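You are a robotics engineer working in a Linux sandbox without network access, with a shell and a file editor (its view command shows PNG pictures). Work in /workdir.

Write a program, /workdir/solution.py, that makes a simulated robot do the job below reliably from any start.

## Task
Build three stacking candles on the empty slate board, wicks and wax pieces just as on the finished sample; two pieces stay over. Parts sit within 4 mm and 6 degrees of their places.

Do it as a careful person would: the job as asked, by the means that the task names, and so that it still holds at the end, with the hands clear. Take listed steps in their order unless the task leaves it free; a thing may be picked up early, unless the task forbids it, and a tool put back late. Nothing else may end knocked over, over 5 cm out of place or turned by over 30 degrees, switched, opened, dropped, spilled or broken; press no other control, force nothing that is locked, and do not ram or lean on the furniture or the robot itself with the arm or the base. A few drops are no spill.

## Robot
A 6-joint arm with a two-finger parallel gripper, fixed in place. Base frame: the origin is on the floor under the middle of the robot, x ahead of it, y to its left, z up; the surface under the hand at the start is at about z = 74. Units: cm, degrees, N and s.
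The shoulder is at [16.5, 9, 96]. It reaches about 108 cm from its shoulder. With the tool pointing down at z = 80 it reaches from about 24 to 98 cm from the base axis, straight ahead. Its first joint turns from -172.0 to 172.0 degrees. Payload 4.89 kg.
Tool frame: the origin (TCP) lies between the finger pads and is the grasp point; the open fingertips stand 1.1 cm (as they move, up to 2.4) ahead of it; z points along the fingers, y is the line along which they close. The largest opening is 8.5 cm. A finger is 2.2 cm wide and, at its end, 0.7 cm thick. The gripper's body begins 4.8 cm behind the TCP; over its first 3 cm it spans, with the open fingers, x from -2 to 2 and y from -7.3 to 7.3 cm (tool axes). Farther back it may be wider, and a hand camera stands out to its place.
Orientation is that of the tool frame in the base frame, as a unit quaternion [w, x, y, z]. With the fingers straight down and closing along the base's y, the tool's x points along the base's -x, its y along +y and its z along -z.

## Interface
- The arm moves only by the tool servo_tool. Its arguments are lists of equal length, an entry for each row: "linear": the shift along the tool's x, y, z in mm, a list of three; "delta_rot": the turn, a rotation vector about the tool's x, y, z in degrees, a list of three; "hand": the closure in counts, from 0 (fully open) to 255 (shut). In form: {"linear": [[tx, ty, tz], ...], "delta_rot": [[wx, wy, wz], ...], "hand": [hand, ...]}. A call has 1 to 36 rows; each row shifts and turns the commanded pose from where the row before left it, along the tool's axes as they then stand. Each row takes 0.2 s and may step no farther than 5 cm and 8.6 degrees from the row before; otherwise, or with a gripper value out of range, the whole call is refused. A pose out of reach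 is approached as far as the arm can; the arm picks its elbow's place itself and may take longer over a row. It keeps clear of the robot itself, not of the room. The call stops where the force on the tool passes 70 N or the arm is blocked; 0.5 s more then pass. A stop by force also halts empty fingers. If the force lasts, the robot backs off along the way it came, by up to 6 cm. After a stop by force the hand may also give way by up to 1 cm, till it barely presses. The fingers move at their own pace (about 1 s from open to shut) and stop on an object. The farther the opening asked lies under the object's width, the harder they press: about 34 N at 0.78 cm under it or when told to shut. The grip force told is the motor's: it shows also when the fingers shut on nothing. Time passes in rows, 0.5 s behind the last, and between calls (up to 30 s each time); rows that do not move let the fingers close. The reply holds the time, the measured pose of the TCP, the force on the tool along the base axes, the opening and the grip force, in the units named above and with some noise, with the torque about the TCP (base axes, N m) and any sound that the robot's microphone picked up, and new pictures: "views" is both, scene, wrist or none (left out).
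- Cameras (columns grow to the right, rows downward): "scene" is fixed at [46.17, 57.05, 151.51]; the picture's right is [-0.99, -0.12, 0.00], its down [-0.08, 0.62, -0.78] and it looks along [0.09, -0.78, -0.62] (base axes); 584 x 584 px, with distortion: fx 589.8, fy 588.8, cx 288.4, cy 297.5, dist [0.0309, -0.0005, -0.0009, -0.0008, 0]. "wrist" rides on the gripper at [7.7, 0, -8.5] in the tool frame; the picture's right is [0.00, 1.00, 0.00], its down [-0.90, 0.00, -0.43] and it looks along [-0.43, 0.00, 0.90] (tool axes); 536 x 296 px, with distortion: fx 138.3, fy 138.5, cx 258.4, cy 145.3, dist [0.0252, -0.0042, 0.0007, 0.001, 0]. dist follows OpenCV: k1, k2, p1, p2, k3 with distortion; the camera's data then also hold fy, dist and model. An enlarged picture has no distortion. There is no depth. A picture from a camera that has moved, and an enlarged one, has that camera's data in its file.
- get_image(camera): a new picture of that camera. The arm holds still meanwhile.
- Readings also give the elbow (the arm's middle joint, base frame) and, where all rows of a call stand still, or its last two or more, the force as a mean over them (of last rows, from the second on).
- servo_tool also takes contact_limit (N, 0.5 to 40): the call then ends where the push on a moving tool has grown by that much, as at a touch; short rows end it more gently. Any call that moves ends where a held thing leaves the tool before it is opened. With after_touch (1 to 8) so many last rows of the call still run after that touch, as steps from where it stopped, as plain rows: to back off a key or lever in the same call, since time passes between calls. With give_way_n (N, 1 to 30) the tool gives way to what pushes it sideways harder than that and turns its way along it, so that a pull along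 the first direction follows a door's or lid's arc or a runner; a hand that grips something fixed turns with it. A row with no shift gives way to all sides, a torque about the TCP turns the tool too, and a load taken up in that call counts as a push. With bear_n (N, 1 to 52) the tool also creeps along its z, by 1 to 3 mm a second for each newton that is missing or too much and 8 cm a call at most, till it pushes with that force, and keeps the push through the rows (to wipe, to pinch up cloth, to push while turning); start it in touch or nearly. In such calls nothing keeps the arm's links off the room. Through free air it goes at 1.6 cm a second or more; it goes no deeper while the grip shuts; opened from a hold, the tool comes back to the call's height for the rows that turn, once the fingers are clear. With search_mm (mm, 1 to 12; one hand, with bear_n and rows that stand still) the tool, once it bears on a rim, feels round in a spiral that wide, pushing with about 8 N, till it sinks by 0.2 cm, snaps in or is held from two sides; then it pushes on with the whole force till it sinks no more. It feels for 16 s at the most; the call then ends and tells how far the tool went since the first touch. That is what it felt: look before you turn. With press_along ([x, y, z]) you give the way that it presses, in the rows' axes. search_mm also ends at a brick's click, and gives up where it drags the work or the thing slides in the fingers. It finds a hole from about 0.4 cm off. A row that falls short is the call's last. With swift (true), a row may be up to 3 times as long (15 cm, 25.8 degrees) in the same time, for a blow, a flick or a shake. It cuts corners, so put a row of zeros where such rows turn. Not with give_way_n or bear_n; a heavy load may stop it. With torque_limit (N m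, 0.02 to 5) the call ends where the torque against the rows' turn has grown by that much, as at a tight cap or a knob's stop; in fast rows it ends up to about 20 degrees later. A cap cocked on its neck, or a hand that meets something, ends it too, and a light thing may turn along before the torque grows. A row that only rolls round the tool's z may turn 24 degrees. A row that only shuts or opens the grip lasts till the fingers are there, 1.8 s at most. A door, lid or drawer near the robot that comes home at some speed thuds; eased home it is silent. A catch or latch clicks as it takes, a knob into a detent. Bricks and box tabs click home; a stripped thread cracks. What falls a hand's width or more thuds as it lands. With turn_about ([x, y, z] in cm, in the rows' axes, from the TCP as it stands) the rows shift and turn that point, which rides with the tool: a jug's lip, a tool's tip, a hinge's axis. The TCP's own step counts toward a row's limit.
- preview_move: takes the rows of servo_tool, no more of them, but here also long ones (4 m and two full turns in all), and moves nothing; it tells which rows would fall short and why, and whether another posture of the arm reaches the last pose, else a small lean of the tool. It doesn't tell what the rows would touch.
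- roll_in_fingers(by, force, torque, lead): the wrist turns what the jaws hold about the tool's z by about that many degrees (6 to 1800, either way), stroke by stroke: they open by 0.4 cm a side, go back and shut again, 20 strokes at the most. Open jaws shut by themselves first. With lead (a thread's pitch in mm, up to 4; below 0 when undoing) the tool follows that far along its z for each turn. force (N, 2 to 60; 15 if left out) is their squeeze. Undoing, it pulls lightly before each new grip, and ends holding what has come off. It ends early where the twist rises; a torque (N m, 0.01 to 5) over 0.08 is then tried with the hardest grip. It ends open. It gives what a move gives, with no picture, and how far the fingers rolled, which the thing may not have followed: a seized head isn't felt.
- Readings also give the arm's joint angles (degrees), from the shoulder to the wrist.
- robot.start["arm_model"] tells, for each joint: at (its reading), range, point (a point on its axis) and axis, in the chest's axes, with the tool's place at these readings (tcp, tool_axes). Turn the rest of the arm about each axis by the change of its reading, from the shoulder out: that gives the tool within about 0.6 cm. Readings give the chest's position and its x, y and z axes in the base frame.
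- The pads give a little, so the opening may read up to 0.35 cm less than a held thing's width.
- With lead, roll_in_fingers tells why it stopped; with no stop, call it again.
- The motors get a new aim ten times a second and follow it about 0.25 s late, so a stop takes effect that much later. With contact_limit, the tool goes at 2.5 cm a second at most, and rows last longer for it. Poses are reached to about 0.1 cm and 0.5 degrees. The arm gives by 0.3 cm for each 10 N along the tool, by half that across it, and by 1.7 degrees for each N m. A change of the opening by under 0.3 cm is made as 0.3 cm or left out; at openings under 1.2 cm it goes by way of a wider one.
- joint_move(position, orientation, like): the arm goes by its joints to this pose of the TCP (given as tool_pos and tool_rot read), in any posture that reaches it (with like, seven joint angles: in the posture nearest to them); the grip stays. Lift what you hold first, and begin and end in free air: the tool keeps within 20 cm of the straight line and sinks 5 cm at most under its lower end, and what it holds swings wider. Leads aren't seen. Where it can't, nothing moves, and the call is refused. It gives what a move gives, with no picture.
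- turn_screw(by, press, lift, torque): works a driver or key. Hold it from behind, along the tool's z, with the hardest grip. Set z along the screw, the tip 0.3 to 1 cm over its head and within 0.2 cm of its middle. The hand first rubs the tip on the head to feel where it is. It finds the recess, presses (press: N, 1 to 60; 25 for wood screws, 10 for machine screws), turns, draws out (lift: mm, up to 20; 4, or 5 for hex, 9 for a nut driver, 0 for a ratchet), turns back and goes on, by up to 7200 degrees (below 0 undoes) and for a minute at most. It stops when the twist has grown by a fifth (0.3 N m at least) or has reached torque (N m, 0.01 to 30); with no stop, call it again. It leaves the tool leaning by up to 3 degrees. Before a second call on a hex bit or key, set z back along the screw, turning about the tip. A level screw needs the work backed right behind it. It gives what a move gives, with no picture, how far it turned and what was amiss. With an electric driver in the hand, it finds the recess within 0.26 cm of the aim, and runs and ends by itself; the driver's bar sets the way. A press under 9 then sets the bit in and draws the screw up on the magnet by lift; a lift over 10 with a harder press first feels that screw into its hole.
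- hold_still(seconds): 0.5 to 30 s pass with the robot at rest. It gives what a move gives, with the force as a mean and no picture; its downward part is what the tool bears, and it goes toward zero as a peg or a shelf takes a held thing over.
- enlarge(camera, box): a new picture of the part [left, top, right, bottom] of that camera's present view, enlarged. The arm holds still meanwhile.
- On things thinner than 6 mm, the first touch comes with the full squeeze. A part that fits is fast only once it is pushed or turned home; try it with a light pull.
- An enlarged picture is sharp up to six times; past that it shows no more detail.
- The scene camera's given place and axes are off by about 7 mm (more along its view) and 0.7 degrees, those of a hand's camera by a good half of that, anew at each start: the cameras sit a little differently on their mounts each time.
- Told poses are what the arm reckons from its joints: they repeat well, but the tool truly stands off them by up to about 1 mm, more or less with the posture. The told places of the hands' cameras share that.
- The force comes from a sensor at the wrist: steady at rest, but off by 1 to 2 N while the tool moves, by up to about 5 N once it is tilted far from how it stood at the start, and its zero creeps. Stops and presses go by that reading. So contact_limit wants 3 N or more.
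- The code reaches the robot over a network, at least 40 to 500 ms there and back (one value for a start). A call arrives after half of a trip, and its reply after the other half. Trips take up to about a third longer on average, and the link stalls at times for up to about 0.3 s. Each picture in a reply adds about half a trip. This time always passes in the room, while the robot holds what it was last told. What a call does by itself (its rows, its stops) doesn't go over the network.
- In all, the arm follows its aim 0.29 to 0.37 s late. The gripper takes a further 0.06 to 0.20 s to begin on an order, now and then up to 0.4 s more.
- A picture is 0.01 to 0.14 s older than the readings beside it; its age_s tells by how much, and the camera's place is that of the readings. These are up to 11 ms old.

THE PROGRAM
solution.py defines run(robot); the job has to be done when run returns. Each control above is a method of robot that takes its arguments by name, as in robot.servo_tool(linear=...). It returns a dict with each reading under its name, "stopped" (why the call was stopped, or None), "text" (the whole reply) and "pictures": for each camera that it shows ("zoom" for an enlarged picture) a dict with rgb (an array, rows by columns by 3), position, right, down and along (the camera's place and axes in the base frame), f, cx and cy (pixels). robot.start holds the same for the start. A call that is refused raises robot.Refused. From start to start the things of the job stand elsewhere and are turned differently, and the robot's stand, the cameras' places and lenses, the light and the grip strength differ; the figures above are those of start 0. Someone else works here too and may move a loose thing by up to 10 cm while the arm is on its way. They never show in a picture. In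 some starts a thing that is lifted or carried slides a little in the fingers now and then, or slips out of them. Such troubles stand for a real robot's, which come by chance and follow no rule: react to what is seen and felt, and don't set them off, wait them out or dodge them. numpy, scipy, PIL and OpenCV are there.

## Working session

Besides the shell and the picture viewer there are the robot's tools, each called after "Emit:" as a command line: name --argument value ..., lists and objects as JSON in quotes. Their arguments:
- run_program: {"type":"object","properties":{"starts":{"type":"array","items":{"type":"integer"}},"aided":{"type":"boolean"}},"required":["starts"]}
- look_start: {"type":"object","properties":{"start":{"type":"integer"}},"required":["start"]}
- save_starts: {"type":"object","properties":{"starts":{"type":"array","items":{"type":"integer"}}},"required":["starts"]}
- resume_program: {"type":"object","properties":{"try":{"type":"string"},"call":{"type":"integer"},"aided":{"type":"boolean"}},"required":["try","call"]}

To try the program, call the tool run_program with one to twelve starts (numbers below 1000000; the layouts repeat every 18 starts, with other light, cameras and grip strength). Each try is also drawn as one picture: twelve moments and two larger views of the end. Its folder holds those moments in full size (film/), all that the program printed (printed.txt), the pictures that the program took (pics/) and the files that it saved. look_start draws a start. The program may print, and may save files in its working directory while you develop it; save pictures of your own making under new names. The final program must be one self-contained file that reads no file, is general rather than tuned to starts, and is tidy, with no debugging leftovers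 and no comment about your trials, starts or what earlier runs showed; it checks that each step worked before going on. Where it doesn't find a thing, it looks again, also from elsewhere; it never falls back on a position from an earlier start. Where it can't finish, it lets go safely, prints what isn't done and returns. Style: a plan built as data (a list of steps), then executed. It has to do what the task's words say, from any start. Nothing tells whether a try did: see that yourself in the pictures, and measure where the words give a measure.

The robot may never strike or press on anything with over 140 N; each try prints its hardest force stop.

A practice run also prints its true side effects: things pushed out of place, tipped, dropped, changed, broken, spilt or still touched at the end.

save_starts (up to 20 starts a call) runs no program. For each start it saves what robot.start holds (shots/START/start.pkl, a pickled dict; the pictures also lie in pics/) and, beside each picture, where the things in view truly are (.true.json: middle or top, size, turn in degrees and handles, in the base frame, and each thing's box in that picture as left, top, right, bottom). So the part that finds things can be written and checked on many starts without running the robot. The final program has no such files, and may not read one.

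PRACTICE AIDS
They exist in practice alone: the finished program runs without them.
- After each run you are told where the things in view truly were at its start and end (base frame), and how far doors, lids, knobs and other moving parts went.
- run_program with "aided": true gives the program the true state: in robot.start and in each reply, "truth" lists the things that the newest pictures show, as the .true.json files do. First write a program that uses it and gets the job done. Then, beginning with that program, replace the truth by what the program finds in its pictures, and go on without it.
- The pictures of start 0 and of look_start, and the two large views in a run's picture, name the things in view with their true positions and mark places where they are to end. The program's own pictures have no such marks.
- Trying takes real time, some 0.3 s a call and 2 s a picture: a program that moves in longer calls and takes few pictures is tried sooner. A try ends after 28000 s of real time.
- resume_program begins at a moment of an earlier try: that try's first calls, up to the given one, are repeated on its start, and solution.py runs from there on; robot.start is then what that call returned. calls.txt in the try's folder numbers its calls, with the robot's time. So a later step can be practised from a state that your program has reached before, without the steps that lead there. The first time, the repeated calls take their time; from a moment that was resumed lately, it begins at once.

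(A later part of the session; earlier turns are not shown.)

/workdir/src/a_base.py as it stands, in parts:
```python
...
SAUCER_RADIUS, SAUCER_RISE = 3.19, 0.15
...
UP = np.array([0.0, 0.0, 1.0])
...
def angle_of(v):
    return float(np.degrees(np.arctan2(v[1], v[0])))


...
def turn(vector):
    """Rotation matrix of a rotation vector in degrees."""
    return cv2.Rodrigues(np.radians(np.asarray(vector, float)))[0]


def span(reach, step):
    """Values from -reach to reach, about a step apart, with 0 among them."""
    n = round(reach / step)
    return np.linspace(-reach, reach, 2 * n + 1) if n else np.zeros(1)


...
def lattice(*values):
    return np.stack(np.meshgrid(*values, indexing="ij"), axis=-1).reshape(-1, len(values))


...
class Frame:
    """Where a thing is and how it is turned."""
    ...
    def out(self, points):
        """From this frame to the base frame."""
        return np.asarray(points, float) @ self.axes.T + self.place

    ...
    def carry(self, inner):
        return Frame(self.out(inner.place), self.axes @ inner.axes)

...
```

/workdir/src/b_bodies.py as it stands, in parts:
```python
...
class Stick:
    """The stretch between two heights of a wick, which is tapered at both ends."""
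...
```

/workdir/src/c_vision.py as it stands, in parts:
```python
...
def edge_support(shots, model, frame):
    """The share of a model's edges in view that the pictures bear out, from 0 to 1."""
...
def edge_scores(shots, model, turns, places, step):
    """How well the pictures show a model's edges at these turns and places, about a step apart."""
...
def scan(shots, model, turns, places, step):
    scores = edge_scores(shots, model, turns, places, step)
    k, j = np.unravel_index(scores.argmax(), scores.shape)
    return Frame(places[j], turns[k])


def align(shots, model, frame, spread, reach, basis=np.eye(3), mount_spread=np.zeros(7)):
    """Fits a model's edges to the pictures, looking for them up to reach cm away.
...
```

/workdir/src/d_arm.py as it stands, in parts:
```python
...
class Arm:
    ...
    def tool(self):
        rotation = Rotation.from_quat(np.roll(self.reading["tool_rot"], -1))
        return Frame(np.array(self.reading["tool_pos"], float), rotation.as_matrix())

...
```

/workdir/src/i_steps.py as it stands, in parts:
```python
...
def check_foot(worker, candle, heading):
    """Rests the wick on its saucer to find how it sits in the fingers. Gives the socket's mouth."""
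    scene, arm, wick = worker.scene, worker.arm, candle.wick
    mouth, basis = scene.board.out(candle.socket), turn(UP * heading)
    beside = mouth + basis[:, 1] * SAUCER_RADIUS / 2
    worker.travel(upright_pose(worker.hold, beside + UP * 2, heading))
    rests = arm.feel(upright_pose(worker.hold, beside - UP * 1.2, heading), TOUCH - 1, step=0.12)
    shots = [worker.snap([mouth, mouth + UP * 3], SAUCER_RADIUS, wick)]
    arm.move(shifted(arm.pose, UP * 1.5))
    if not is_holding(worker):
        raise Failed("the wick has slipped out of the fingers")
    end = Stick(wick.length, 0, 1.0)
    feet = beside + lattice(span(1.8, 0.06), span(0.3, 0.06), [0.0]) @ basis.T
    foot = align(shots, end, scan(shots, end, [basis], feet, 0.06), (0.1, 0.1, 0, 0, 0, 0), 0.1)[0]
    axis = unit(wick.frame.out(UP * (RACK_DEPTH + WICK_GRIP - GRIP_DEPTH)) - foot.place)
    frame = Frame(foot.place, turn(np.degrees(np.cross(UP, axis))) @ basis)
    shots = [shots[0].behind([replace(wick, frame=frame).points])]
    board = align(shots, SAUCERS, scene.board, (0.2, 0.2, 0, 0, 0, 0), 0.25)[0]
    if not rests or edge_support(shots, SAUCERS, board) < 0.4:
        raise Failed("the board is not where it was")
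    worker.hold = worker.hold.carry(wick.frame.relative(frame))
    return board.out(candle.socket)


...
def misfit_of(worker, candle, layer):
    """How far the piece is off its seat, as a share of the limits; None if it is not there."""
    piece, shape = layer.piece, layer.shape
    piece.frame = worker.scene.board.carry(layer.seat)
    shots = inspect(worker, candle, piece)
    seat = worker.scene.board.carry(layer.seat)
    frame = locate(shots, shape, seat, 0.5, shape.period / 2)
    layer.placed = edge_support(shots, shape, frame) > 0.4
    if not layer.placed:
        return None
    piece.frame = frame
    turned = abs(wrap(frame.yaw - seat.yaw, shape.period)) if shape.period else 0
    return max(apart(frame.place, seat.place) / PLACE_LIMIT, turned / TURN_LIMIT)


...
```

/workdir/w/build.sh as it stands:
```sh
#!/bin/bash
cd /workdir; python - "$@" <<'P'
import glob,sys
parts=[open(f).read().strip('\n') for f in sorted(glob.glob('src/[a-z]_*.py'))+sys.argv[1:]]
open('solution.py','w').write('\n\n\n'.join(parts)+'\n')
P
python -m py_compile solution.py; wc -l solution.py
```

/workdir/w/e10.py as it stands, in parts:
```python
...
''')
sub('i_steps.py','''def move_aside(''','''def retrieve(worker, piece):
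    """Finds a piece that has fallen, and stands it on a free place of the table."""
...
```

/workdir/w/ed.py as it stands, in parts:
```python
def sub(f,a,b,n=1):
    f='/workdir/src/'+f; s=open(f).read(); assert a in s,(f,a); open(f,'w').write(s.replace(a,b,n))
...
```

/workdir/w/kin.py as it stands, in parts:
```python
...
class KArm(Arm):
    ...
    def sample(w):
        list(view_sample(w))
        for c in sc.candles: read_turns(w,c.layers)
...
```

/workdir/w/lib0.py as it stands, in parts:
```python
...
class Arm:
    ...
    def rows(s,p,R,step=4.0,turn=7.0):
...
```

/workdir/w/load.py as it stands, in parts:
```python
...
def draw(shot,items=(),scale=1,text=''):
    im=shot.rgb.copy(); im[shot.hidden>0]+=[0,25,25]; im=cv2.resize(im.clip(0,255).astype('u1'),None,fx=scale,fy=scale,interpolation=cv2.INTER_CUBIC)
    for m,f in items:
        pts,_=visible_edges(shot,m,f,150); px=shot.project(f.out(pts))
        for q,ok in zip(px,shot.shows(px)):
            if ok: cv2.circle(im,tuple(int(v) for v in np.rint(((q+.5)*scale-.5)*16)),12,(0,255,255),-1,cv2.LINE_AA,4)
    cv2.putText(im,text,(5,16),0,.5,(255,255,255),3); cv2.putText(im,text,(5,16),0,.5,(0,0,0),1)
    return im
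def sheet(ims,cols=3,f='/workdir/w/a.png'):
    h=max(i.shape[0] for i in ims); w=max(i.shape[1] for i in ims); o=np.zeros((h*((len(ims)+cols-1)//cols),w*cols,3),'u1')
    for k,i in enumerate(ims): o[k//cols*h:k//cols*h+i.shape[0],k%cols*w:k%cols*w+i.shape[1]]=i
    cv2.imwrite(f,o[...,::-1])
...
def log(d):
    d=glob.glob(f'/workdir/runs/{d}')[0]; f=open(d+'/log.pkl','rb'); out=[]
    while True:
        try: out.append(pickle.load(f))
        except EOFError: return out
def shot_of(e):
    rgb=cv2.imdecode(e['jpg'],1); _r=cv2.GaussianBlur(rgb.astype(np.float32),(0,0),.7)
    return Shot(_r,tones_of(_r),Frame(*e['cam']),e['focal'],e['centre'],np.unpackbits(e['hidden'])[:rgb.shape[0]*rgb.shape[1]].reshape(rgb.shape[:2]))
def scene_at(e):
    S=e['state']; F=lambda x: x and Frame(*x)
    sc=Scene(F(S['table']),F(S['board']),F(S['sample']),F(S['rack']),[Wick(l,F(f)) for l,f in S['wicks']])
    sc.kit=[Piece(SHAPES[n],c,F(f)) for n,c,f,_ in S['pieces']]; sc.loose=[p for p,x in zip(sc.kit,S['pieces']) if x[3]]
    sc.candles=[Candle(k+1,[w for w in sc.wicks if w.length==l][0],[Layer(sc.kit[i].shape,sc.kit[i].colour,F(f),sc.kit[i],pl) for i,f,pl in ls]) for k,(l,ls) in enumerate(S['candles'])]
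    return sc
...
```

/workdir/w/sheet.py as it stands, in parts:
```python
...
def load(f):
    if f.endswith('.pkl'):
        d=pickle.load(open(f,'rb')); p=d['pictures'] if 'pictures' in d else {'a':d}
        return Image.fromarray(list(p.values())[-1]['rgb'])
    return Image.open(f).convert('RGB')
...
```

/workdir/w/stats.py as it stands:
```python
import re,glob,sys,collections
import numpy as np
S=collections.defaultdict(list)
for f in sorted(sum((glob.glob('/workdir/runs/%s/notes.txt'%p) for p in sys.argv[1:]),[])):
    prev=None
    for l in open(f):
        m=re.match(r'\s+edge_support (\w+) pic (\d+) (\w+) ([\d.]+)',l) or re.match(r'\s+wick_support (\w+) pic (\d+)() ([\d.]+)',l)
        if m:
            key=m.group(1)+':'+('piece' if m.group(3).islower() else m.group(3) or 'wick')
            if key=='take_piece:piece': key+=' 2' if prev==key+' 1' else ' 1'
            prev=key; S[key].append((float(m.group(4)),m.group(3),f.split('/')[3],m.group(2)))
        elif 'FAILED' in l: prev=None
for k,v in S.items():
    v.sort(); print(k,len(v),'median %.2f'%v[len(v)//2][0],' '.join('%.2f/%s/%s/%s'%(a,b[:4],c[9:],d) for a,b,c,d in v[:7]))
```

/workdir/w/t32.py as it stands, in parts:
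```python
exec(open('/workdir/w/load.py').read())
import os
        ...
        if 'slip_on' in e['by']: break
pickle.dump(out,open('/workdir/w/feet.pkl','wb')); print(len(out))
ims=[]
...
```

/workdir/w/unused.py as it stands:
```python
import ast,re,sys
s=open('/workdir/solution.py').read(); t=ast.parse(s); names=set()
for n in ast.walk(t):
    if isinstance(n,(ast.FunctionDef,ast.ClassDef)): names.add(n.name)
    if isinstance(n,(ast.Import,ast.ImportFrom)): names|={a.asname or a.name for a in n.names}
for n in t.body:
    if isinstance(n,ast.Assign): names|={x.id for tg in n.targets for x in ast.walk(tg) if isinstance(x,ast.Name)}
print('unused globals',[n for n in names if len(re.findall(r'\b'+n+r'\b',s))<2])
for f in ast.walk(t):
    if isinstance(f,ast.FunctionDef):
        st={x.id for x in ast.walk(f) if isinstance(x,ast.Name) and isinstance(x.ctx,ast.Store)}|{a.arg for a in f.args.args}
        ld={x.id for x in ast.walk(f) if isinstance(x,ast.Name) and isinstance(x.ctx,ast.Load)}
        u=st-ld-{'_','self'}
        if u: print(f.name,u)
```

View /workdir/w/a.png

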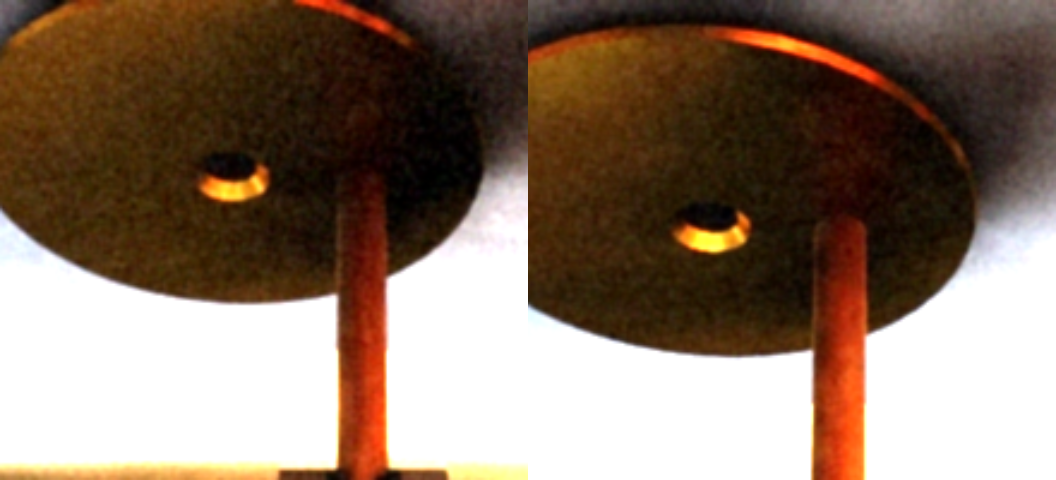

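```bash
cd /workdir; cat > w/t33.py <<'E'
exec(open('/workdir/w/load.py').read())
E=pickle.load(open('/workdir/w/feet.pkl','rb')); rows=[]
for e in E:
    s=shot_of(e); st=e['state']; tool=Frame(*e['tool']); wf=tool.carry(Frame(*st['hold'])); Ln=st['held']
    heading=angle_of(tool.axes[:,1])-90; basis=turn(UP*heading); mouth=e['target'][0]; beside=mouth+basis[:,1]*SAUCER_RADIUS/2
    g=lattice(span(1.8,.06),span(.3,.06),[0.]); feet=beside+g@basis.T
    def sc(lo,hi,dz=0): return edge_scores([s],Stick(Ln,lo,hi),[basis],feet-UP*dz,0.06)[0]
    a=sc(0,1.); b=sc(0,.36); c=sc(1,2,2.05); c2=sc(1,1.6,1.65)
    V=[a,b,a-c,a-c2,b-c2,a-c-0.05*abs(g[:,0])]
    r=[g[v.argmax(),0] for v in V]
    rows.append(r)
    if np.ptp(r)>0.2 or abs(r[0])>0.3: print(e['run'],e['n'],np.array(r),'dz %.2f'%(wf.place[2]-mouth[2]),'best %.2f %.2f'%(a.max(),(a-c).max()))
R=np.array(rows); print(np.median(R,0),np.percentile(abs(R-np.median(R,0)),[80,90,95,100],axis=0))
E
python w/t33.py
```

```text
020_start10 80 [-0.12 -0.18 -0.18 -0.36 -0.18 -0.18] dz 0.03 best 0.61 0.54
021_start3007 88 [-0.06 -0.06 -0.06 -0.36 -0.06 -0.06] dz 0.07 best 0.59 0.47
030_start6009 90 [1.8  0.06 1.8  1.8  0.06 0.06] dz 0.08 best 0.36 0.31
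030_start6009 91 [-1.8 -1.8 -1.8 -1.8 -1.8 -1.8] dz -0.67 best 0.52 0.38
030_start6014 94 [ 0.3   0.06 -0.3  -0.3   0.06 -0.3 ] dz -0.01 best 0.32 0.30
030_start6014 95 [-1.74 -1.74 -1.8  -1.8  -1.8  -1.8 ] dz -0.61 best 0.60 0.54
[0. 0. 0. 0. 0. 0.] [[0.12 0.12 0.12 0.13 0.12 0.12]
 [0.18 0.18 0.18 0.19 0.18 0.18]
 [0.24 0.24 0.24 0.36 0.24 0.24]
 [1.8  1.8  1.8  1.8  1.8  1.8 ]]
```

```bash
cd /workdir; cat > w/t33.py <<'E'
exec(open('/workdir/w/load.py').read())
E=pickle.load(open('/workdir/w/feet.pkl','rb')); rows=[]
for e in E:
    s=shot_of(e); st=e['state']; tool=Frame(*e['tool']); wf=tool.carry(Frame(*st['hold'])); Ln=st['held']
    heading=angle_of(tool.axes[:,1])-90; basis=turn(UP*heading); mouth=e['target'][0]; beside=mouth+basis[:,1]*SAUCER_RADIUS/2
    g=lattice(span(1.8,.06),span(.3,.06),[0.]); feet=beside+g@basis.T
    def sc(lo,hi,dz=0): return edge_scores([s],Stick(Ln,lo,hi),[basis],feet-UP*dz,0.06)[0]
    a=sc(0,1.); b=sc(0,.35); c2=sc(1,1.6,1.65); b2=sc(0,.2)
    x0=g[(b-c2).argmax(),0]; near=abs(g[:,0]-x0)<0.3
    rows.append([v[near].max()/v[~near].max() for v in (a,b,b2,b-c2,b-.5*c2,b*np.exp(-(g[:,0]/2.5)**2))])
R=np.array(rows); print(np.sort(R,0)[:7],np.median(R,0))
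E
python w/t33.py
```

```text
[[0.86 1.17 1.31 1.22 1.25 1.33]
 [1.   1.25 1.35 1.45 1.39 1.35]
 [1.1  1.32 1.55 1.5  1.44 1.38]
 [1.1  1.56 2.4  1.53 1.57 1.59]
 [1.12 1.56 2.49 1.58 1.57 1.6 ]
 [1.12 1.62 2.73 1.58 1.62 1.66]
 [1.13 1.66 2.75 1.69 1.63 1.67]] [1.27 2.6  3.77 2.9  2.79 2.65]
```

```bash
cd /workdir; python - <<'E'
exec(open('w/ed.py').read())
sub('i_steps.py','''    end = Stick(wick.length, 0, 1.0)
    feet = beside + lattice(span(1.8, 0.06), span(0.3, 0.06), [0.0]) @ basis.T
    foot = align(shots, end, scan(shots, end, [basis], feet, 0.06), (0.1, 0.1, 0, 0, 0, 0), 0.1)[0]
''','''    feet = beside + lattice(span(1.8, 0.06), span(0.3, 0.06), [0.0]) @ basis.T
    foot = scan(shots, Stick(wick.length, 0, 0.2), [basis], feet, 0.06)
    foot = align(shots, Stick(wick.length, 0, 1.0), foot, (0.1, 0.1, 0, 0, 0, 0), 0.1)[0]
''')
sub('i_steps.py','layer.placed = edge_support(shots, shape, frame) > 0.4','layer.placed = edge_support(shots, shape, frame) > 0.36')
E
cat > w/t33.py <<'E'
exec(open('/workdir/w/load.py').read())
E=pickle.load(open('/workdir/w/feet.pkl','rb')); rows=[]
for e in E:
    s=shot_of(e); st=e['state']; tool=Frame(*e['tool']); Ln=st['held']
    heading=angle_of(tool.axes[:,1])-90; basis=turn(UP*heading); mouth=e['target'][0]; beside=mouth+basis[:,1]*SAUCER_RADIUS/2
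    g=lattice(span(1.8,.06),span(.3,.06),[0.]); feet=beside+g@basis.T
    r=[(align([s],Stick(Ln,0,1.),scan([s],Stick(Ln,0,h),[basis],feet,.06),(.1,.1,0,0,0,0),.1)[0].place-beside)@basis for h in (1.,.2)]
    rows.append(r[1])
    if np.linalg.norm(r[0]-r[1])>0.05: print(e['run'],e['n'],*r)
print(np.percentile(np.array(rows),[3,10,50,90,97],axis=0))
E
python w/t33.py
```

```text
020_start7 86 [-0.02  0.06  0.  ] [-0.02  0.12  0.  ]
021_start3009 86 [0.05 0.01 0.  ] [ 0.05 -0.05  0.  ]
021_start3011 80 [0.13 0.06 0.  ] [0.13 0.01 0.  ]
025_start4004 81 [0.07 0.01 0.  ] [ 0.07 -0.05  0.  ]
025_start4005 79 [0.04 0.14 0.  ] [0.1  0.11 0.  ]
025_start4005 91 [0.07 0.02 0.  ] [0.07 0.07 0.  ]
025_start4007 96 [0.25 0.09 0.  ] [0.26 0.04 0.  ]
030_start6008 105 [0.01 0.12 0.  ] [0.01 0.07 0.  ]
030_start6009 90 [1.83 0.06 0.  ] [0.09 0.18 0.  ]
030_start6011 83 [-0.1   0.19  0.  ] [0.06 0.15 0.  ]
030_start6011 84 [0.16 0.   0.  ] [ 0.15 -0.05  0.  ]
030_start6014 94 [ 0.23 -0.    0.  ] [0.16 0.13 0.  ]
030_start6017 79 [-0.08  0.    0.  ] [-0.08 -0.05  0.  ]
[[-0.17 -0.12  0.  ]
 [-0.08 -0.06  0.  ]
 [ 0.02  0.01  0.  ]
 [ 0.16  0.11  0.  ]
 [ 0.26  0.14  0.  ]]
```

```bash
cd /workdir; grep -H "locate read_turns.*hexagon" runs/0{19,21,25,30}*/notes.txt | sed 's/runs.//;s/.notes.txt: *locate read_turns//' | awk '{print $1,$NF}' | tr '\n' ';'; echo; python - <<'E'
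import json
d=json.load(open('/workdir/shots/0/pics/000_scene.true.json')); print([k for k in d]); 
for t in d['things']:
    if 'hex' in t['name'] or 'board' in t['name'] or 'sample' in t['name']: print(t)
for k in d:
    if k!='things': print(k,str(d[k])[:1500])
E
cat > w/t34.py <<'E'
exec(open('/workdir/w/load.py').read())
L=log('030_start6012'); ims=[]
rt=[e for e in L if 'read_turns' in e['by']]; sc=scene_at(L[-1]); c=sc.candles[2]; lay=c.layers[3]
print('seat yaw',lay.seat.yaw,'sample',sc.sample.yaw,'board',sc.board.yaw)
f=sc.sample.carry(lay.seat)
for e in rt:
    if np.linalg.norm(e['target']-f.out(UP*1.1))<0.5: ims.append(draw(shot_of(e),[],1,'sample'))
for e in [e for e in L if 'misfit_of' in e['by']][-4:][1::2]: ims.append(draw(shot_of(e),[],1,'built'))
sheet(ims,2)
E
python w/t34.py
```

```text
['time_s', 'things']
{'name': 'slate candle board', 'centre': [49.7, -37.0, 75.2], 'size': [29.0, 10.4, 2.4], 'yaw': -135.0, 'tilt': 0, 'foot_top_z': [74.0, 76.4], 'box': [251, 259, 391, 346]}
time_s 0.0
seat yaw 29.999999999999996 sample -134.3200064299172 board -135.03338979915034
```

View /workdir/w/a.png

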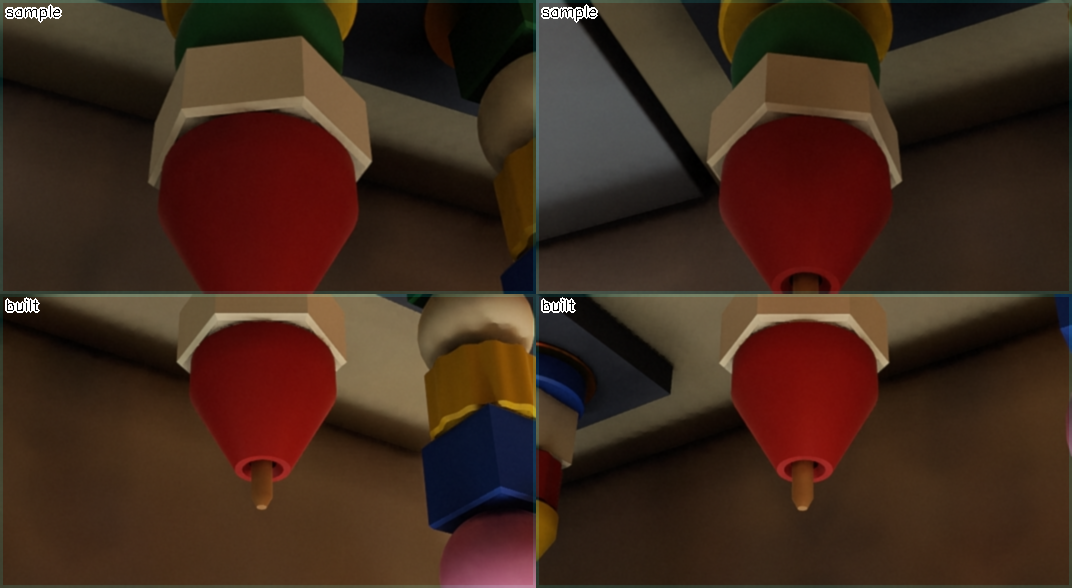

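```bash
cd /workdir; python - <<'E'
exec(open('w/ed.py').read())
sub('i_steps.py','Stick(wick.length, 0, 1.0), foot, (0.1, 0.1, 0, 0, 0, 0), 0.1)[0]','Stick(wick.length, 0, 1.0), foot, (0.15, 0.15, 0, 0, 0, 0), 0.1)[0]')
E
rm -rf w/src_pre_tidy; cp -r src w/src_031; w/build.sh w/rec.py; df -h /workdir | tail -1
```

```text
2243 solution.py
/dev/vda        252G  8.1G   74G  10% /
```

Emit:
run_program --starts '[6018,6019,6020,6021,6022,6023,6024,6025]'

```text
start 6018: the program ran to its end; ended at 1071 s after 655 calls; force stops 0; side effects: none; picture: runs/031_start6018/film.png
truly, at the start (base frame, cm): slate candle board middle [54.0, -41.2, 75.2], turned -135.0 degrees; short wooden wick middle [61.1, -21.4, 81.9], turned -136.0 degrees; blue wax disc middle [36.0, -51.7, 74.8], turned -163.0 degrees; cream wax cube middle [73.9, -28.2, 75.7], turned 108.0 degrees; red ribbed wax drum middle [68.4, -43.3, 75.4], turned 126.0 degrees; yellow wax cone middle [24.3, -44.9, 75.8], turned -117.0 degrees; long wooden wick middle [64.7, -24.5, 84.7], turned -136.0 degrees; green wax cube middle [74.6, -4.1, 75.7], turned 115.0 degrees; cream wax ball middle [23.2, -65.9, 75.9], turned 145.0 degrees; yellow ribbed wax drum middle [50.1, -26.2, 75.4], turned -91.0 degrees; blue wax cube middle [88.5, -6.0, 75.7], turned -57.0 degrees; pink wax ball middle [61.4, -51.1, 75.9], turned 69.0 degrees; medium wooden wick middle [57.6, -17.8, 83.2], turned -136.0 degrees; purple ribbed wax drum middle [24.2, -55.2, 75.4], turned 9.0 degrees; yellow wax disc middle [81.7, -18.9, 74.8], turned 128.0 degrees; green wax ball middle [89.5, -16.6, 75.9], turned 130.0 degrees
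truly, at the end (base frame, cm): slate candle board middle [54.0, -41.2, 75.2], turned -135.0 degrees; blue wax disc middle [60.6, -34.3, 77.2], turned 152.0 degrees; cream wax cube middle [60.6, -34.4, 79.7], turned 90.0 degrees; red ribbed wax drum middle [60.7, -34.5, 82.8], turned 105.0 degrees; yellow wax cone middle [60.6, -34.4, 86.0], turned -118.0 degrees; green wax cube middle [53.9, -41.1, 78.1], turned 90.0 degrees; cream wax ball middle [53.9, -41.1, 81.7], turned 176.0 degrees; yellow ribbed wax drum middle [53.9, -41.0, 85.0], turned -75.0 degrees; blue wax cube middle [54.0, -41.0, 88.1], turned -90.0 degrees; pink wax ball middle [54.0, -41.1, 91.7], turned 69.0 degrees; medium wooden wick middle [47.2, -47.8, 83.3], turned -135.0 degrees; purple ribbed wax drum middle [47.3, -47.8, 77.8], turned 15.0 degrees; yellow wax disc middle [47.2, -47.8, 80.0], turned 128.0 degrees; green wax ball middle [47.2, -47.8, 82.7], turned 130.0 degrees; cream wax hexagon middle [47.2, -47.8, 85.7], turned -135.0 degrees; red wax cone middle [47.2, -47.8, 88.6], turned -162.0 degrees
The three candles are built.

start 6019: the program ran to its end; ended at 1171 s after 645 calls; force stops 0; side effects: none; picture: runs/031_start6019/film.png
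truly, at the start (base frame, cm): slate candle board middle [49.7, -37.0, 75.2], turned -135.0 degrees; short wooden wick middle [67.3, -26.0, 81.9], turned -133.0 degrees; blue wax disc middle [52.9, -51.2, 74.8], turned -173.0 degrees; cream wax cube middle [81.4, -0.8, 75.7], turned -45.0 degrees; red ribbed wax drum middle [54.4, -18.3, 75.4], turned 7.0 degrees; yellow wax cone middle [47.8, -24.8, 75.8], turned -50.0 degrees; long wooden wick middle [71.1, -28.9, 84.7], turned -133.0 degrees; green wax cube middle [74.4, 7.7, 75.7], turned -97.0 degrees; cream wax ball middle [34.8, -50.5, 75.9], turned -133.0 degrees; yellow ribbed wax drum middle [29.5, -37.1, 75.4], turned -179.0 degrees; blue wax cube middle [83.0, -21.1, 75.7], turned -135.0 degrees; pink wax ball middle [42.2, -21.1, 75.9], turned 128.0 degrees; medium wooden wick middle [63.7, -22.6, 83.2], turned -133.0 degrees; purple ribbed wax drum middle [8.4, -60.8, 75.4], turned 71.0 degrees; yellow wax disc middle [72.4, -4.7, 74.8], turned 43.0 degrees; green wax ball middle [76.4, -17.9, 75.9], turned -164.0 degrees
truly, at the end (base frame, cm): slate candle board middle [49.7, -37.0, 75.2], turned -135.0 degrees; blue wax disc middle [56.3, -30.2, 77.2], turned -174.0 degrees; cream wax cube middle [56.3, -30.2, 79.7], turned -90.0 degrees; red ribbed wax drum middle [56.3, -30.3, 82.8], turned -15.0 degrees; yellow wax cone middle [56.2, -30.2, 86.0], turned -81.0 degrees; green wax cube middle [49.6, -37.0, 78.1], turned -90.0 degrees; cream wax ball middle [49.5, -37.0, 81.7], turned -127.0 degrees; yellow ribbed wax drum middle [49.6, -37.0, 85.0], turned 165.0 degrees; blue wax cube middle [49.5, -36.9, 88.1], turned -90.0 degrees; pink wax ball middle [49.5, -37.1, 91.7], turned 143.0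 degrees; medium wooden wick middle [42.9, -43.7, 83.3], turned -131.0 degrees; purple ribbed wax drum middle [42.8, -43.7, 77.8], turned 135.0 degrees; yellow wax disc middle [42.8, -43.7, 80.0], turned 57.0 degrees; green wax ball middle [42.9, -43.6, 82.7], turned -159.0 degrees; cream wax hexagon middle [42.9, -43.7, 85.7], turned -135.0 degrees; red wax cone middle [42.8, -43.6, 88.6], turned -179.0 degrees
The three candles are built.

start 6020: the program ran to its end; ended at 1122 s after 661 calls; force stops 0; side effects: none; picture: runs/031_start6020/film.png
truly, at the start (base frame, cm): slate candle board middle [61.8, -56.0, 75.2], turned -132.0 degrees; short wooden wick middle [71.2, -36.0, 81.9], turned -132.0 degrees; blue wax disc middle [25.2, -77.9, 74.8], turned 58.0 degrees; cream wax cube middle [62.3, -38.1, 75.7], turned 133.0 degrees; red ribbed wax drum middle [92.7, -31.3, 75.4], turned 144.0 degrees; yellow wax cone middle [28.1, -68.5, 75.8], turned -3.0 degrees; long wooden wick middle [75.0, -38.8, 84.7], turned -132.0 degrees; green wax cube middle [84.1, -37.8, 75.7], turned 43.0 degrees; cream wax ball middle [38.4, -54.6, 75.9], turned -146.0 degrees; yellow ribbed wax drum middle [55.2, -35.1, 75.4], turned 97.0 degrees; blue wax cube middle [80.8, -16.7, 75.7], turned -33.0 degrees; pink wax ball middle [78.0, -56.0, 75.9], turned -173.0 degrees; medium wooden wick middle [67.5, -32.7, 83.2], turned -132.0 degrees; purple ribbed wax drum middle [18.8, -72.2, 75.4], turned -143.0 degrees; yellow wax disc middle [82.0, -47.7, 74.8], turned 18.0 degrees; green wax ball middle [72.1, -20.3, 75.9], turned -26.0 degrees
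truly, at the end (base frame, cm): slate candle board middle [61.8, -56.0, 75.2], turned -132.0 degrees; short wooden wick middle [68.1, -48.9, 82.0], turned -128.0 degrees; blue wax disc middle [68.0, -48.9, 77.2], turned 76.0 degrees; cream wax cube middle [68.0, -49.0, 79.7], turned -178.0 degrees; red ribbed wax drum middle [68.0, -48.9, 82.8], turned 137.0 degrees; yellow wax cone middle [68.1, -48.8, 86.0], turned -29.0 degrees; long wooden wick middle [61.8, -56.0, 84.8], turned -128.0 degrees; green wax cube middle [61.7, -55.9, 78.1], turned 3.0 degrees; cream wax ball middle [61.8, -56.0, 81.7], turned -144.0 degrees; yellow ribbed wax drum middle [61.8, -56.0, 85.0], turned 78.0 degrees; blue wax cube middle [61.7, -55.9, 88.1], turned 2.0 degrees; pink wax ball middle [61.8, -55.9, 91.7], turned -171.0 degrees; medium wooden wick middle [55.3, -63.0, 83.3], turned -127.0 degrees; purple ribbed wax drum middle [55.3, -63.1, 77.8], turned -132.0 degrees; yellow wax disc middle [55.3, -63.0, 80.0], turned 21.0 degrees; green wax ball middle [55.2, -63.0, 82.7], turned -23.0 degrees
Trouble with 'put the cube, piece 2, on candle 1': the piece is not where it was.
The three candles are built.

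start 6021: the program ran to its end; ended at 1207 s after 615 calls; force stops 0; side effects: none; picture: runs/031_start6021/film.png
truly, at the start (base frame, cm): slate candle board middle [56.8, -50.3, 75.2], turned 39.0 degrees; short wooden wick middle [67.0, -31.3, 81.9], turned -131.0 degrees; blue wax disc middle [33.8, -56.2, 74.8], turned 82.0 degrees; cream wax cube middle [53.0, -25.4, 75.7], turned 94.0 degrees; red ribbed wax drum middle [50.9, -34.3, 75.4], turned 145.0 degrees; yellow wax cone middle [21.2, -55.2, 75.8], turned -117.0 degrees; long wooden wick middle [70.8, -34.1, 84.7], turned -131.0 degrees; green wax cube middle [76.0, -40.5, 75.7], turned -70.0 degrees; cream wax ball middle [25.5, -73.0, 75.9], turned 38.0 degrees; yellow ribbed wax drum middle [29.4, -43.9, 75.4], turned -61.0 degrees; blue wax cube middle [92.4, -16.9, 75.7], turned 170.0 degrees; pink wax ball middle [65.3, -18.2, 75.9], turned -82.0 degrees; medium wooden wick middle [63.2, -28.1, 83.2], turned -131.0 degrees; purple ribbed wax drum middle [29.6, -63.3, 75.4], turned 26.0 degrees; yellow wax disc middle [81.2, -21.3, 74.8], turned -108.0 degrees; green wax ball middle [74.5, -10.9, 75.9], turned -121.0 degrees
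truly, at the end (base frame, cm): slate candle board middle [56.8, -50.3, 75.2], turned 39.0 degrees; blue wax disc middle [49.3, -56.3, 77.2], turned 82.0 degrees; cream wax cube middle [49.3, -56.3, 79.7], turned 84.0 degrees; red ribbed wax drum middle [49.2, -56.3, 82.8], turned 159.0 degrees; yellow wax cone middle [49.2, -56.2, 86.0], turned -123.0 degrees; green wax cube middle [56.7, -50.2, 78.1], turned -96.0 degrees; cream wax ball middle [56.7, -50.3, 81.7], turned 51.0 degrees; yellow ribbed wax drum middle [56.6, -50.3, 85.0], turned -80.0 degrees; blue wax cube middle [56.6, -50.2, 88.1], turned 174.0 degrees; pink wax ball middle [56.6, -50.3, 91.7], turned -88.0 degrees; medium wooden wick middle [64.0, -44.3, 83.3], turned -139.0 degrees; purple ribbed wax drum middle [64.0, -44.3, 77.8], turned 9.0 degrees; yellow wax disc middle [64.0, -44.2, 80.0], turned -126.0 degrees; green wax ball middle [64.0, -44.3, 82.7], turned -127.0 degrees; cream wax hexagon middle [64.0, -44.3, 85.7], turned 39.0 degrees; red wax cone middle [64.0, -44.3, 88.6], turned -68.0 degrees
The three candles are built.

start 6022: the program ran to its end; ended at 1371 s after 657 calls; force stops 0; side effects: none; picture: runs/031_start6022/film.png
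truly, at the start (base frame, cm): slate candle board middle [61.2, -49.2, 75.2], turned -134.0 degrees; short wooden wick middle [77.5, -37.1, 81.9], turned -136.0 degrees; blue wax disc middle [26.0, -80.8, 74.8], turned -132.0 degrees; cream wax cube middle [76.6, -13.1, 75.7], turned 37.0 degrees; red ribbed wax drum middle [75.7, -55.9, 75.4], turned 148.0 degrees; yellow wax cone middle [39.3, -66.9, 75.8], turned 35.0 degrees; long wooden wick middle [81.1, -40.2, 84.7], turned -136.0 degrees; green wax cube middle [95.6, -23.0, 75.7], turned -127.0 degrees; cream wax ball middle [35.9, -74.6, 75.9], turned -9.0 degrees; yellow ribbed wax drum middle [43.2, -58.5, 75.4], turned 77.0 degrees; blue wax cube middle [88.6, -6.3, 75.7], turned 113.0 degrees; pink wax ball middle [61.5, -26.3, 75.9], turned -179.0 degrees; medium wooden wick middle [74.1, -33.6, 83.2], turned -136.0 degrees; purple ribbed wax drum middle [66.0, -65.6, 75.4], turned 164.0 degrees; yellow wax disc middle [94.3, -35.7, 74.8], turned 161.0 degrees; green wax ball middle [70.2, -27.7, 75.9], turned -138.0 degrees
truly, at the end (base frame, cm): slate candle board middle [61.2, -49.2, 75.2], turned -134.0 degrees; blue wax disc middle [67.8, -42.3, 77.2], turned -131.0 degrees; cream wax cube middle [67.8, -42.3, 79.7], turned 1.0 degrees; red ribbed wax drum middle [67.8, -42.4, 82.8], turned 106.0 degrees; yellow wax cone middle [67.8, -42.3, 86.0], turned 36.0 degrees; pink wax ball middle [61.1, -49.1, 91.7], turned -177.0 degrees; medium wooden wick middle [54.6, -56.0, 83.2], turned -134.0 degrees; yellow wax disc middle [54.6, -55.9, 80.0], turned 162.0 degrees; green wax ball middle [54.6, -55.9, 82.7], turned -137.0 degrees; cream wax hexagon middle [54.6, -55.9, 85.7], turned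 166.0 degrees; red wax cone middle [54.5, -55.9, 88.6], turned 32.0 degrees; blue wax ball middle [54.3, -41.6, 75.9], turned -135.0 degrees; wick block middle [77.4, -37.0, 75.5], turned -136.0 degrees
Trouble with 'move a drum aside': the piece is not where it was.
The three candles are built.

start 6023: the program ran to its end; ended at 1324 s after 682 calls; force stops 0; side effects: none; picture: runs/031_start6023/film.png
truly, at the start (base frame, cm): slate candle board middle [61.4, -58.3, 75.2], turned 51.0 degrees; short wooden wick middle [68.0, -36.4, 81.9], turned -129.0 degrees; blue wax disc middle [46.5, -52.8, 74.8], turned 22.0 degrees; cream wax cube middle [55.5, -30.2, 75.7], turned 43.0 degrees; red ribbed wax drum middle [84.8, -7.9, 75.4], turned 79.0 degrees; yellow wax cone middle [18.6, -76.3, 75.8], turned 153.0 degrees; long wooden wick middle [71.9, -39.0, 84.7], turned -129.0 degrees; green wax cube middle [87.1, -33.8, 75.7], turned 59.0 degrees; cream wax ball middle [29.3, -72.5, 75.9], turned -68.0 degrees; yellow ribbed wax drum middle [39.2, -48.2, 75.4], turned 159.0 degrees; blue wax cube middle [69.3, -17.9, 75.7], turned 171.0 degrees; pink wax ball middle [56.7, -44.0, 75.9], turned -127.0 degrees; medium wooden wick middle [64.1, -33.2, 83.2], turned -129.0 degrees; purple ribbed wax drum middle [25.6, -65.6, 75.4], turned 92.0 degrees; yellow wax disc middle [81.1, -21.1, 74.8], turned 65.0 degrees; green wax ball middle [64.0, -22.9, 75.9], turned -132.0 degrees
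truly, at the end (base frame, cm): slate candle board middle [58.9, -56.3, 75.2], turned 51.0 degrees; blue wax disc middle [52.8, -63.7, 77.2], turned 28.0 degrees; cream wax cube middle [52.9, -63.7, 79.7], turned 6.0 degrees; red ribbed wax drum middle [52.9, -63.8, 82.8], turned 111.0 degrees; yellow wax cone middle [52.8, -63.7, 86.0], turned 160.0 degrees; green wax cube middle [58.8, -56.3, 78.1], turned 96.0 degrees; cream wax ball middle [58.8, -56.3, 81.7], turned -62.0 degrees; yellow ribbed wax drum middle [58.8, -56.3, 85.0], turned 171.0 degrees; blue wax cube middle [58.8, -56.3, 88.1], turned -174.0 degrees; pink wax ball middle [58.8, -56.3, 91.7], turned -120.0 degrees; medium wooden wick middle [64.7, -48.9, 83.3], turned -122.0 degrees; yellow wax disc middle [64.7, -48.8, 80.0], turned 72.0 degrees; green wax ball middle [64.7, -48.8, 82.7], turned -125.0 degrees; cream wax hexagon middle [64.8, -48.9, 85.7], turned 51.0 degrees; red wax cone middle [64.7, -48.9, 88.6], turned -38.0 degrees; blue wax ball middle [47.2, -41.6, 75.9], turned -135.0 degrees
Trouble with 'put the cube, piece 2, on candle 1': the piece is not where it was.
The three candles are built.

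start 6024: the program ran to its end; ended at 1105 s after 619 calls; force stops 0; side effects: none; picture: runs/031_start6024/film.png
truly, at the start (base frame, cm): slate candle board middle [58.6, -33.8, 75.2], turned -134.0 degrees; short wooden wick middle [74.8, -19.0, 81.9], turned -129.0 degrees; blue wax disc middle [35.9, -39.4, 74.8], turned 112.0 degrees; cream wax cube middle [62.6, -11.3, 75.7], turned -82.0 degrees; red ribbed wax drum middle [89.9, -23.1, 75.4], turned -138.0 degrees; yellow wax cone middle [29.3, -47.9, 75.8], turned -155.0 degrees; long wooden wick middle [78.8, -21.6, 84.7], turned -129.0 degrees; green wax cube middle [81.5, 6.0, 75.7], turned -5.0 degrees; cream wax ball middle [26.3, -71.7, 75.9], turned -120.0 degrees; yellow ribbed wax drum middle [67.9, -40.7, 75.4], turned 93.0 degrees; blue wax cube middle [93.0, 0.1, 75.7], turned 148.0 degrees; pink wax ball middle [57.3, -18.5, 75.9], turned 149.0 degrees; medium wooden wick middle [71.0, -15.9, 83.2], turned -129.0 degrees; purple ribbed wax drum middle [33.6, -57.1, 75.4], turned 124.0 degrees; yellow wax disc middle [94.9, -15.9, 74.8], turned 116.0 degrees; green wax ball middle [69.1, -6.1, 75.9], turned -63.0 degrees
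truly, at the end (base frame, cm): slate candle board middle [58.6, -33.8, 75.2], turned -134.0 degrees; blue wax disc middle [65.1, -27.0, 77.2], turned 113.0 degrees; cream wax cube middle [65.1, -26.9, 79.7], turned -89.0 degrees; red ribbed wax drum middle [65.1, -27.0, 82.8], turned -135.0 degrees; yellow wax cone middle [65.1, -27.0, 86.0], turned -153.0 degrees; green wax cube middle [58.5, -33.7, 78.1], turned 1.0 degrees; cream wax ball middle [58.4, -33.7, 81.7], turned -128.0 degrees; yellow ribbed wax drum middle [58.5, -33.8, 85.0], turned 75.0 degrees; blue wax cube middle [58.4, -33.7, 88.1], turned -179.0 degrees; pink wax ball middle [58.5, -33.8, 91.7], turned 165.0 degrees; medium wooden wick middle [51.8, -40.5, 83.3], turned -129.0 degrees; purple ribbed wax drum middle [51.9, -40.5, 77.8], turned 136.0 degrees; yellow wax disc middle [51.8, -40.5, 80.0], turned 117.0 degrees; green wax ball middle [51.8, -40.5, 82.7], turned -62.0 degrees; cream wax hexagon middle [51.8, -40.5, 85.7], turned 106.0 degrees; red wax cone middle [51.7, -40.5, 88.6], turned -83.0 degrees
The three candles are built.

start 6025: the program ran to its end; ended at 1144 s after 639 calls; force stops 0; side effects: none; picture: runs/031_start6025/film.png
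truly, at the start (base frame, cm): slate candle board middle [61.8, -43.8, 75.2], turned -135.0 degrees; short wooden wick middle [79.1, -29.4, 81.9], turned -141.0 degrees; blue wax disc middle [28.9, -58.0, 74.8], turned 126.0 degrees; cream wax cube middle [65.1, -21.7, 75.7], turned 109.0 degrees; red ribbed wax drum middle [79.4, -46.0, 75.4], turned -78.0 degrees; yellow wax cone middle [27.5, -69.6, 75.8], turned -169.0 degrees; long wooden wick middle [82.4, -32.8, 84.7], turned -141.0 degrees; green wax cube middle [73.5, -16.4, 75.7], turned 77.0 degrees; cream wax ball middle [69.8, -54.2, 75.9], turned -131.0 degrees; yellow ribbed wax drum middle [48.6, -41.4, 75.4], turned 38.0 degrees; blue wax cube middle [100.9, -10.8, 75.7], turned -32.0 degrees; pink wax ball middle [60.3, -28.0, 75.9], turned -65.0 degrees; medium wooden wick middle [76.0, -25.6, 83.2], turned -141.0 degrees; purple ribbed wax drum middle [40.3, -59.0, 75.4], turned -105.0 degrees; yellow wax disc middle [102.5, -20.8, 74.8], turned 18.0 degrees; green wax ball middle [86.8, -11.1, 75.9], turned -85.0 degrees
truly, at the end (base frame, cm): slate candle board middle [61.8, -43.8, 75.2], turned -135.0 degrees; blue wax disc middle [68.3, -37.0, 77.2], turned 126.0 degrees; cream wax cube middle [68.4, -37.1, 79.7], turned -180.0 degrees; red ribbed wax drum middle [68.3, -37.2, 82.8], turned -75.0 degrees; yellow wax cone middle [68.3, -37.1, 86.0], turned -168.0 degrees; long wooden wick middle [61.7, -43.8, 84.9], turned -137.0 degrees; green wax cube middle [61.6, -43.8, 78.1], turned 90.0 degrees; cream wax ball middle [61.6, -43.8, 81.7], turned -160.0 degrees; yellow ribbed wax drum middle [61.7, -43.8, 85.0], turned 75.0 degrees; blue wax cube middle [61.6, -43.8, 88.1],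 turned -90.0 degrees; pink wax ball middle [61.5, -43.8, 91.7], turned -64.0 degrees; medium wooden wick middle [55.0, -50.5, 83.3], turned -146.0 degrees; purple ribbed wax drum middle [55.0, -50.5, 77.8], turned -75.0 degrees; yellow wax disc middle [54.9, -50.5, 80.0], turned 33.0 degrees; green wax ball middle [55.0, -50.6, 82.7], turned -85.0 degrees; cream wax hexagon middle [54.9, -50.5, 85.7], turned 45.0 degrees
The three candles are built.
```

```bash
cd /workdir; python w/stats.py '031*' | cut -c1-170; for r in 6025 6021; do grep -h -e "locate misfit_of" -e "align inspect.*Lines" runs/031_start$r/notes.txt | tail -28 | awk '{$1="";$2="";$3="";print}' | sed 's/rot.*//' | paste - - | cut -c1-100; echo; done; grep -h "^ *misfit_of" runs/03[01]*/notes.txt | awk '{print $NF}' | sort | tail -12 | tr '\n' ' '; grep -c "^ *check_foot" runs/031*/notes.txt | cut -d: -f2 | tr '\n' ' '
```

```text
find_stands:Lines 24 median 0.77 0.56/Line/6020/4 0.57/Line/6019/4 0.59/Line/6018/4 0.59/Line/6021/4 0.61/Line/6022/4 0.62/Line/6023/4 0.63/Line/6025/4
calibrate:Lines 8 median 0.86 0.76/Line/6023/11 0.83/Line/6022/11 0.84/Line/6021/11 0.85/Line/6018/11 0.86/Line/6025/11 0.87/Line/6020/11 0.88/Line/6019/11
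take_piece:piece 1 123 median 0.76 0.10/cube/6023/111 0.12/cube/6020/108 0.25/drum/6022/76 0.57/disc/6021/179 0.63/disc/6019/107 0.63/disc/6019/185 0.63/disc/6021/101
take_piece:piece 2 120 median 0.75 0.61/disc/6018/106 0.61/disc/6021/180 0.62/drum/6020/185 0.63/disc/6019/108 0.63/disc/6021/102 0.63/disc/6022/190 0.63/disc/6025/184
take_wick:Stick 24 median 0.87 0.66/Stic/6020/79 0.68/Stic/6018/83 0.74/Stic/6021/91 0.75/Stic/6020/91 0.78/Stic/6019/85 0.78/Stic/6025/89 0.80/Stic/6019/91
check_foot:Lines 24 median 0.72 0.58/Line/6022/96 0.63/Line/6020/80 0.67/Line/6020/86 0.69/Line/6022/102 0.69/Line/6022/90 0.70/Line/6018/84 0.70/Line/6018/90
inspect:Lines 162 median 0.62 0.50/Line/6020/197 0.50/Line/6020/211 0.50/Line/6023/93 0.52/Line/6019/191 0.53/Line/6019/184 0.53/Line/6020/204 0.53/Line/6021/185
inspect:wick 162 median 0.77 0.48//6020/179 0.49//6018/210 0.49//6025/210 0.51//6019/212 0.52//6020/218 0.52//6022/216 0.54//6025/171
misfit_of:piece 112 median 0.67 0.45/drum/6021/121 0.47/ball/6020/179 0.50/ball/6020/158 0.50/ball/6021/167 0.51/cube/6021/160 0.52/drum/6020/133 0.54/ball/6020/204
pull_board:Lines 2 median 0.82 0.82/Line/6023/79 0.82/Line/6023/81
   118 Lines [0.07 0.03 0. ] 	   118 cube [ 0.07 -0.1 0. ] 
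   125 Lines [0.07 0.03 0. ] 	   125 drum [ 0.05 -0.18 0. ] 
   132 Lines [ 0.05 -0. 0. ] 	   132 cone [ 0.03 -0.09 0. ] 
   136 Lines [0.06 0.01 0. ] 	   143 Lines [0.05 0.01 0. ] 
   143 cube [-0.05 -0.06 0. ] 	   150 Lines [0.06 0.04 0. ] 
   150 ball [-0.09 -0.02 0. ] 	   157 Lines [0.05 0.01 0. ] 
   157 drum [ 0.07 -0.12 0. ] 	   164 Lines [ 0.08 -0.01 0. ] 
   164 cube [ 0. -0.03 0. ] 	   171 Lines [ 0.04 -0.02 0. ] 
   171 ball [-0.05 -0.04 0. ] 	   175 Lines [ 0.01 -0.02 0. ] 
   182 Lines [ 0.01 -0.04 0. ] 	   182 drum [ 0.11 -0.06 0. ] 
   189 Lines [0.01 0. 0. ] 	   189 disc [-0.06 0. 0. ] 
   196 Lines [ 0.04 -0.02 0. ] 	   196 ball [ 0.06 -0.12 0. ] 
   203 Lines [ 0.05 -0.01 0. ] 	   203 hexagon [ 0.05 -0.06 0. ] 
   210 Lines [ 0.05 -0.04 0. ] 	   210 cone [ 0.05 -0. 0. ] 

   114 Lines [ 0.04 -0.04 0. ] 	   114 cube [ 0.04 -0.07 0. ] 
   121 Lines [ 0.07 -0.06 0. ] 	   121 drum [ 0.07 -0.2 0. ] 
   128 Lines [ 0.07 -0.03 0. ] 	   128 cone [ 0.08 -0.03 0. ] 
   132 Lines [ 0.11 -0.03 0. ] 	   139 Lines [0.1 0. 0. ] 
   139 cube [0.02 0.02 0. ] 	   146 Lines [ 0.09 -0.02 0. ] 
   146 ball [ 0.05 -0.09 0. ] 	   153 Lines [0.09 0. 0. ] 
   153 drum [ 0.08 -0.08 0. ] 	   160 Lines [ 0.11 -0.02 0. ] 
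   160 cube [ 0.02 -0.03 0. ] 	   167 Lines [ 0.11 -0.03 0. ] 
   167 ball [ 0.07 -0.1 0. ] 	   171 Lines [0.15 0.04 0. ] 
   178 Lines [0.14 0.03 0. ] 	   178 drum [ 0.01 -0.06 0. ] 
   185 Lines [0.12 0.02 0. ] 	   185 disc [-0.03 0.04 0. ] 
   192 Lines [0.14 0. 0. ] 	   192 ball [ 0.07 -0.09 0. ] 
   199 Lines [ 0.12 -0.01 0. ] 	   199 hexagon [ 0.03 -0.05 0. ] 
   206 Lines [ 0.11 -0. 0. ] 	   206 cone [ 0.08 -0.02 0. ] 

0.43 0.45 0.45 0.47 0.48 0.49 0.50 0.50 0.51 0.56 0.62 0.62 3 3 3 3 3 3 3 3 
```

```bash
cd /workdir; w/build.sh; python w/unused.py; awk 'length>100' solution.py | wc -l; grep -n -i -E "truth|pickle|open\(|debug|todo|practice|trial|earlier|aided|start [0-9]" solution.py; grep -n "print(" solution.py; grep -n "#" solution.py | cut -c1-130; md5sum solution.py; cp solution.py w/final_032.py
```

```text
2170 solution.py
unused globals ['run']
0
2149:                print(f"Trouble with '{step.title}': {trouble}.")
2170:    print("\n".join(f"Not done: {step.title}." for step in left) or "The three candles are built.")
22:# The workplace and the kit.
33:WICK_SURPLUS = 2.7  # by how much a wick is longer than its stack of pieces
34:HEIGHT_STEP = 0.2  # the heights of all pieces are multiples of this
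35:TURN_STEP = 15.0  # the sample's turns are read to the nearest multiple of this
37:PLACE_LIMIT, TURN_LIMIT = 0.4, 6.0  # how far a piece may be off
40:# The robot.
43:SWING_LIMIT = 108.0  # where the first joint would take the arm into the robot's body
46:MOUNT_SPREAD = (0.4, 0.4, 0.4, 0.5, 0.5, 0.5, 0.008)  # the camera's place, turn and focal length
59:# ---------------------------------------------------------------------------------- geometry
159:# ---------------------------------------------------------------------------- models of things
160:# A model tells which of its edges a camera sees, as line segments in the model's own frame.
315:# Table, boards and rack have their origin in the middle of their top and x along their length.
316:# The table's y points to the wall; a board's numbers are on its -y side and count along x.
327:# ------------------------------------------------------------------------------------ pictures
551:# ------------------------------------------------------------------------- views from straight up
683:# ----------------------------------------------------------------------------------------- arm
684:# For keeping clear of things, the hand and the arm are clouds of spheres (x, y, z, radius).
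841:# --------------------------------------------------------------------------------------- scene
972:    kit: list = field(default_factory=list)  # all pieces
973:    loose: list = field(default_factory=list)  # those that are known to lie on the table
1083:# ------------------------------------------------------------------------------------- looking
1085:DETOURS = (0, 0, 14, -14, 24, -24)  # by how many degrees each attempt comes from another side
1086:# The hand's swing and lean, and the spot of the tool frame at which it has the board.
1099:        self.held, self.hold = None, None  # a thing, and its frame within that of the tool
1100:        self.attempt = 0  # how often the present step has failed
1361:# -------------------------------------------------------------------------- reading the sample
1450:# ------------------------------------------------------------------------------------ handling
1452:WORK_LEANS = (35, 40, 30, 22)  # for threading, in order of preference
1454:LEAN_RANGE = (-55, 44)  # beyond it, the gripper or its camera would meet the table
1455:GRIP_DEPTH = 1.0  # how far the fingertips reach past the axis of what they grip
1456:GRIP_GAP, SQUEEZE = 1.8, 1.2  # how much wider the fingers open, and how much narrower they shut
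1457:WICK_GRIP = 3.0  # how far above the rack a wick is gripped
1742:# ------------------------------------------------------------------------------ steps of the job
1743:# A step may be called again after it has failed, and then goes on from the state that it finds.
2050:# ------------------------------------------------------------------------------------ the plan
4ffae3a854631d1b8006db45126c2929  solution.py
```

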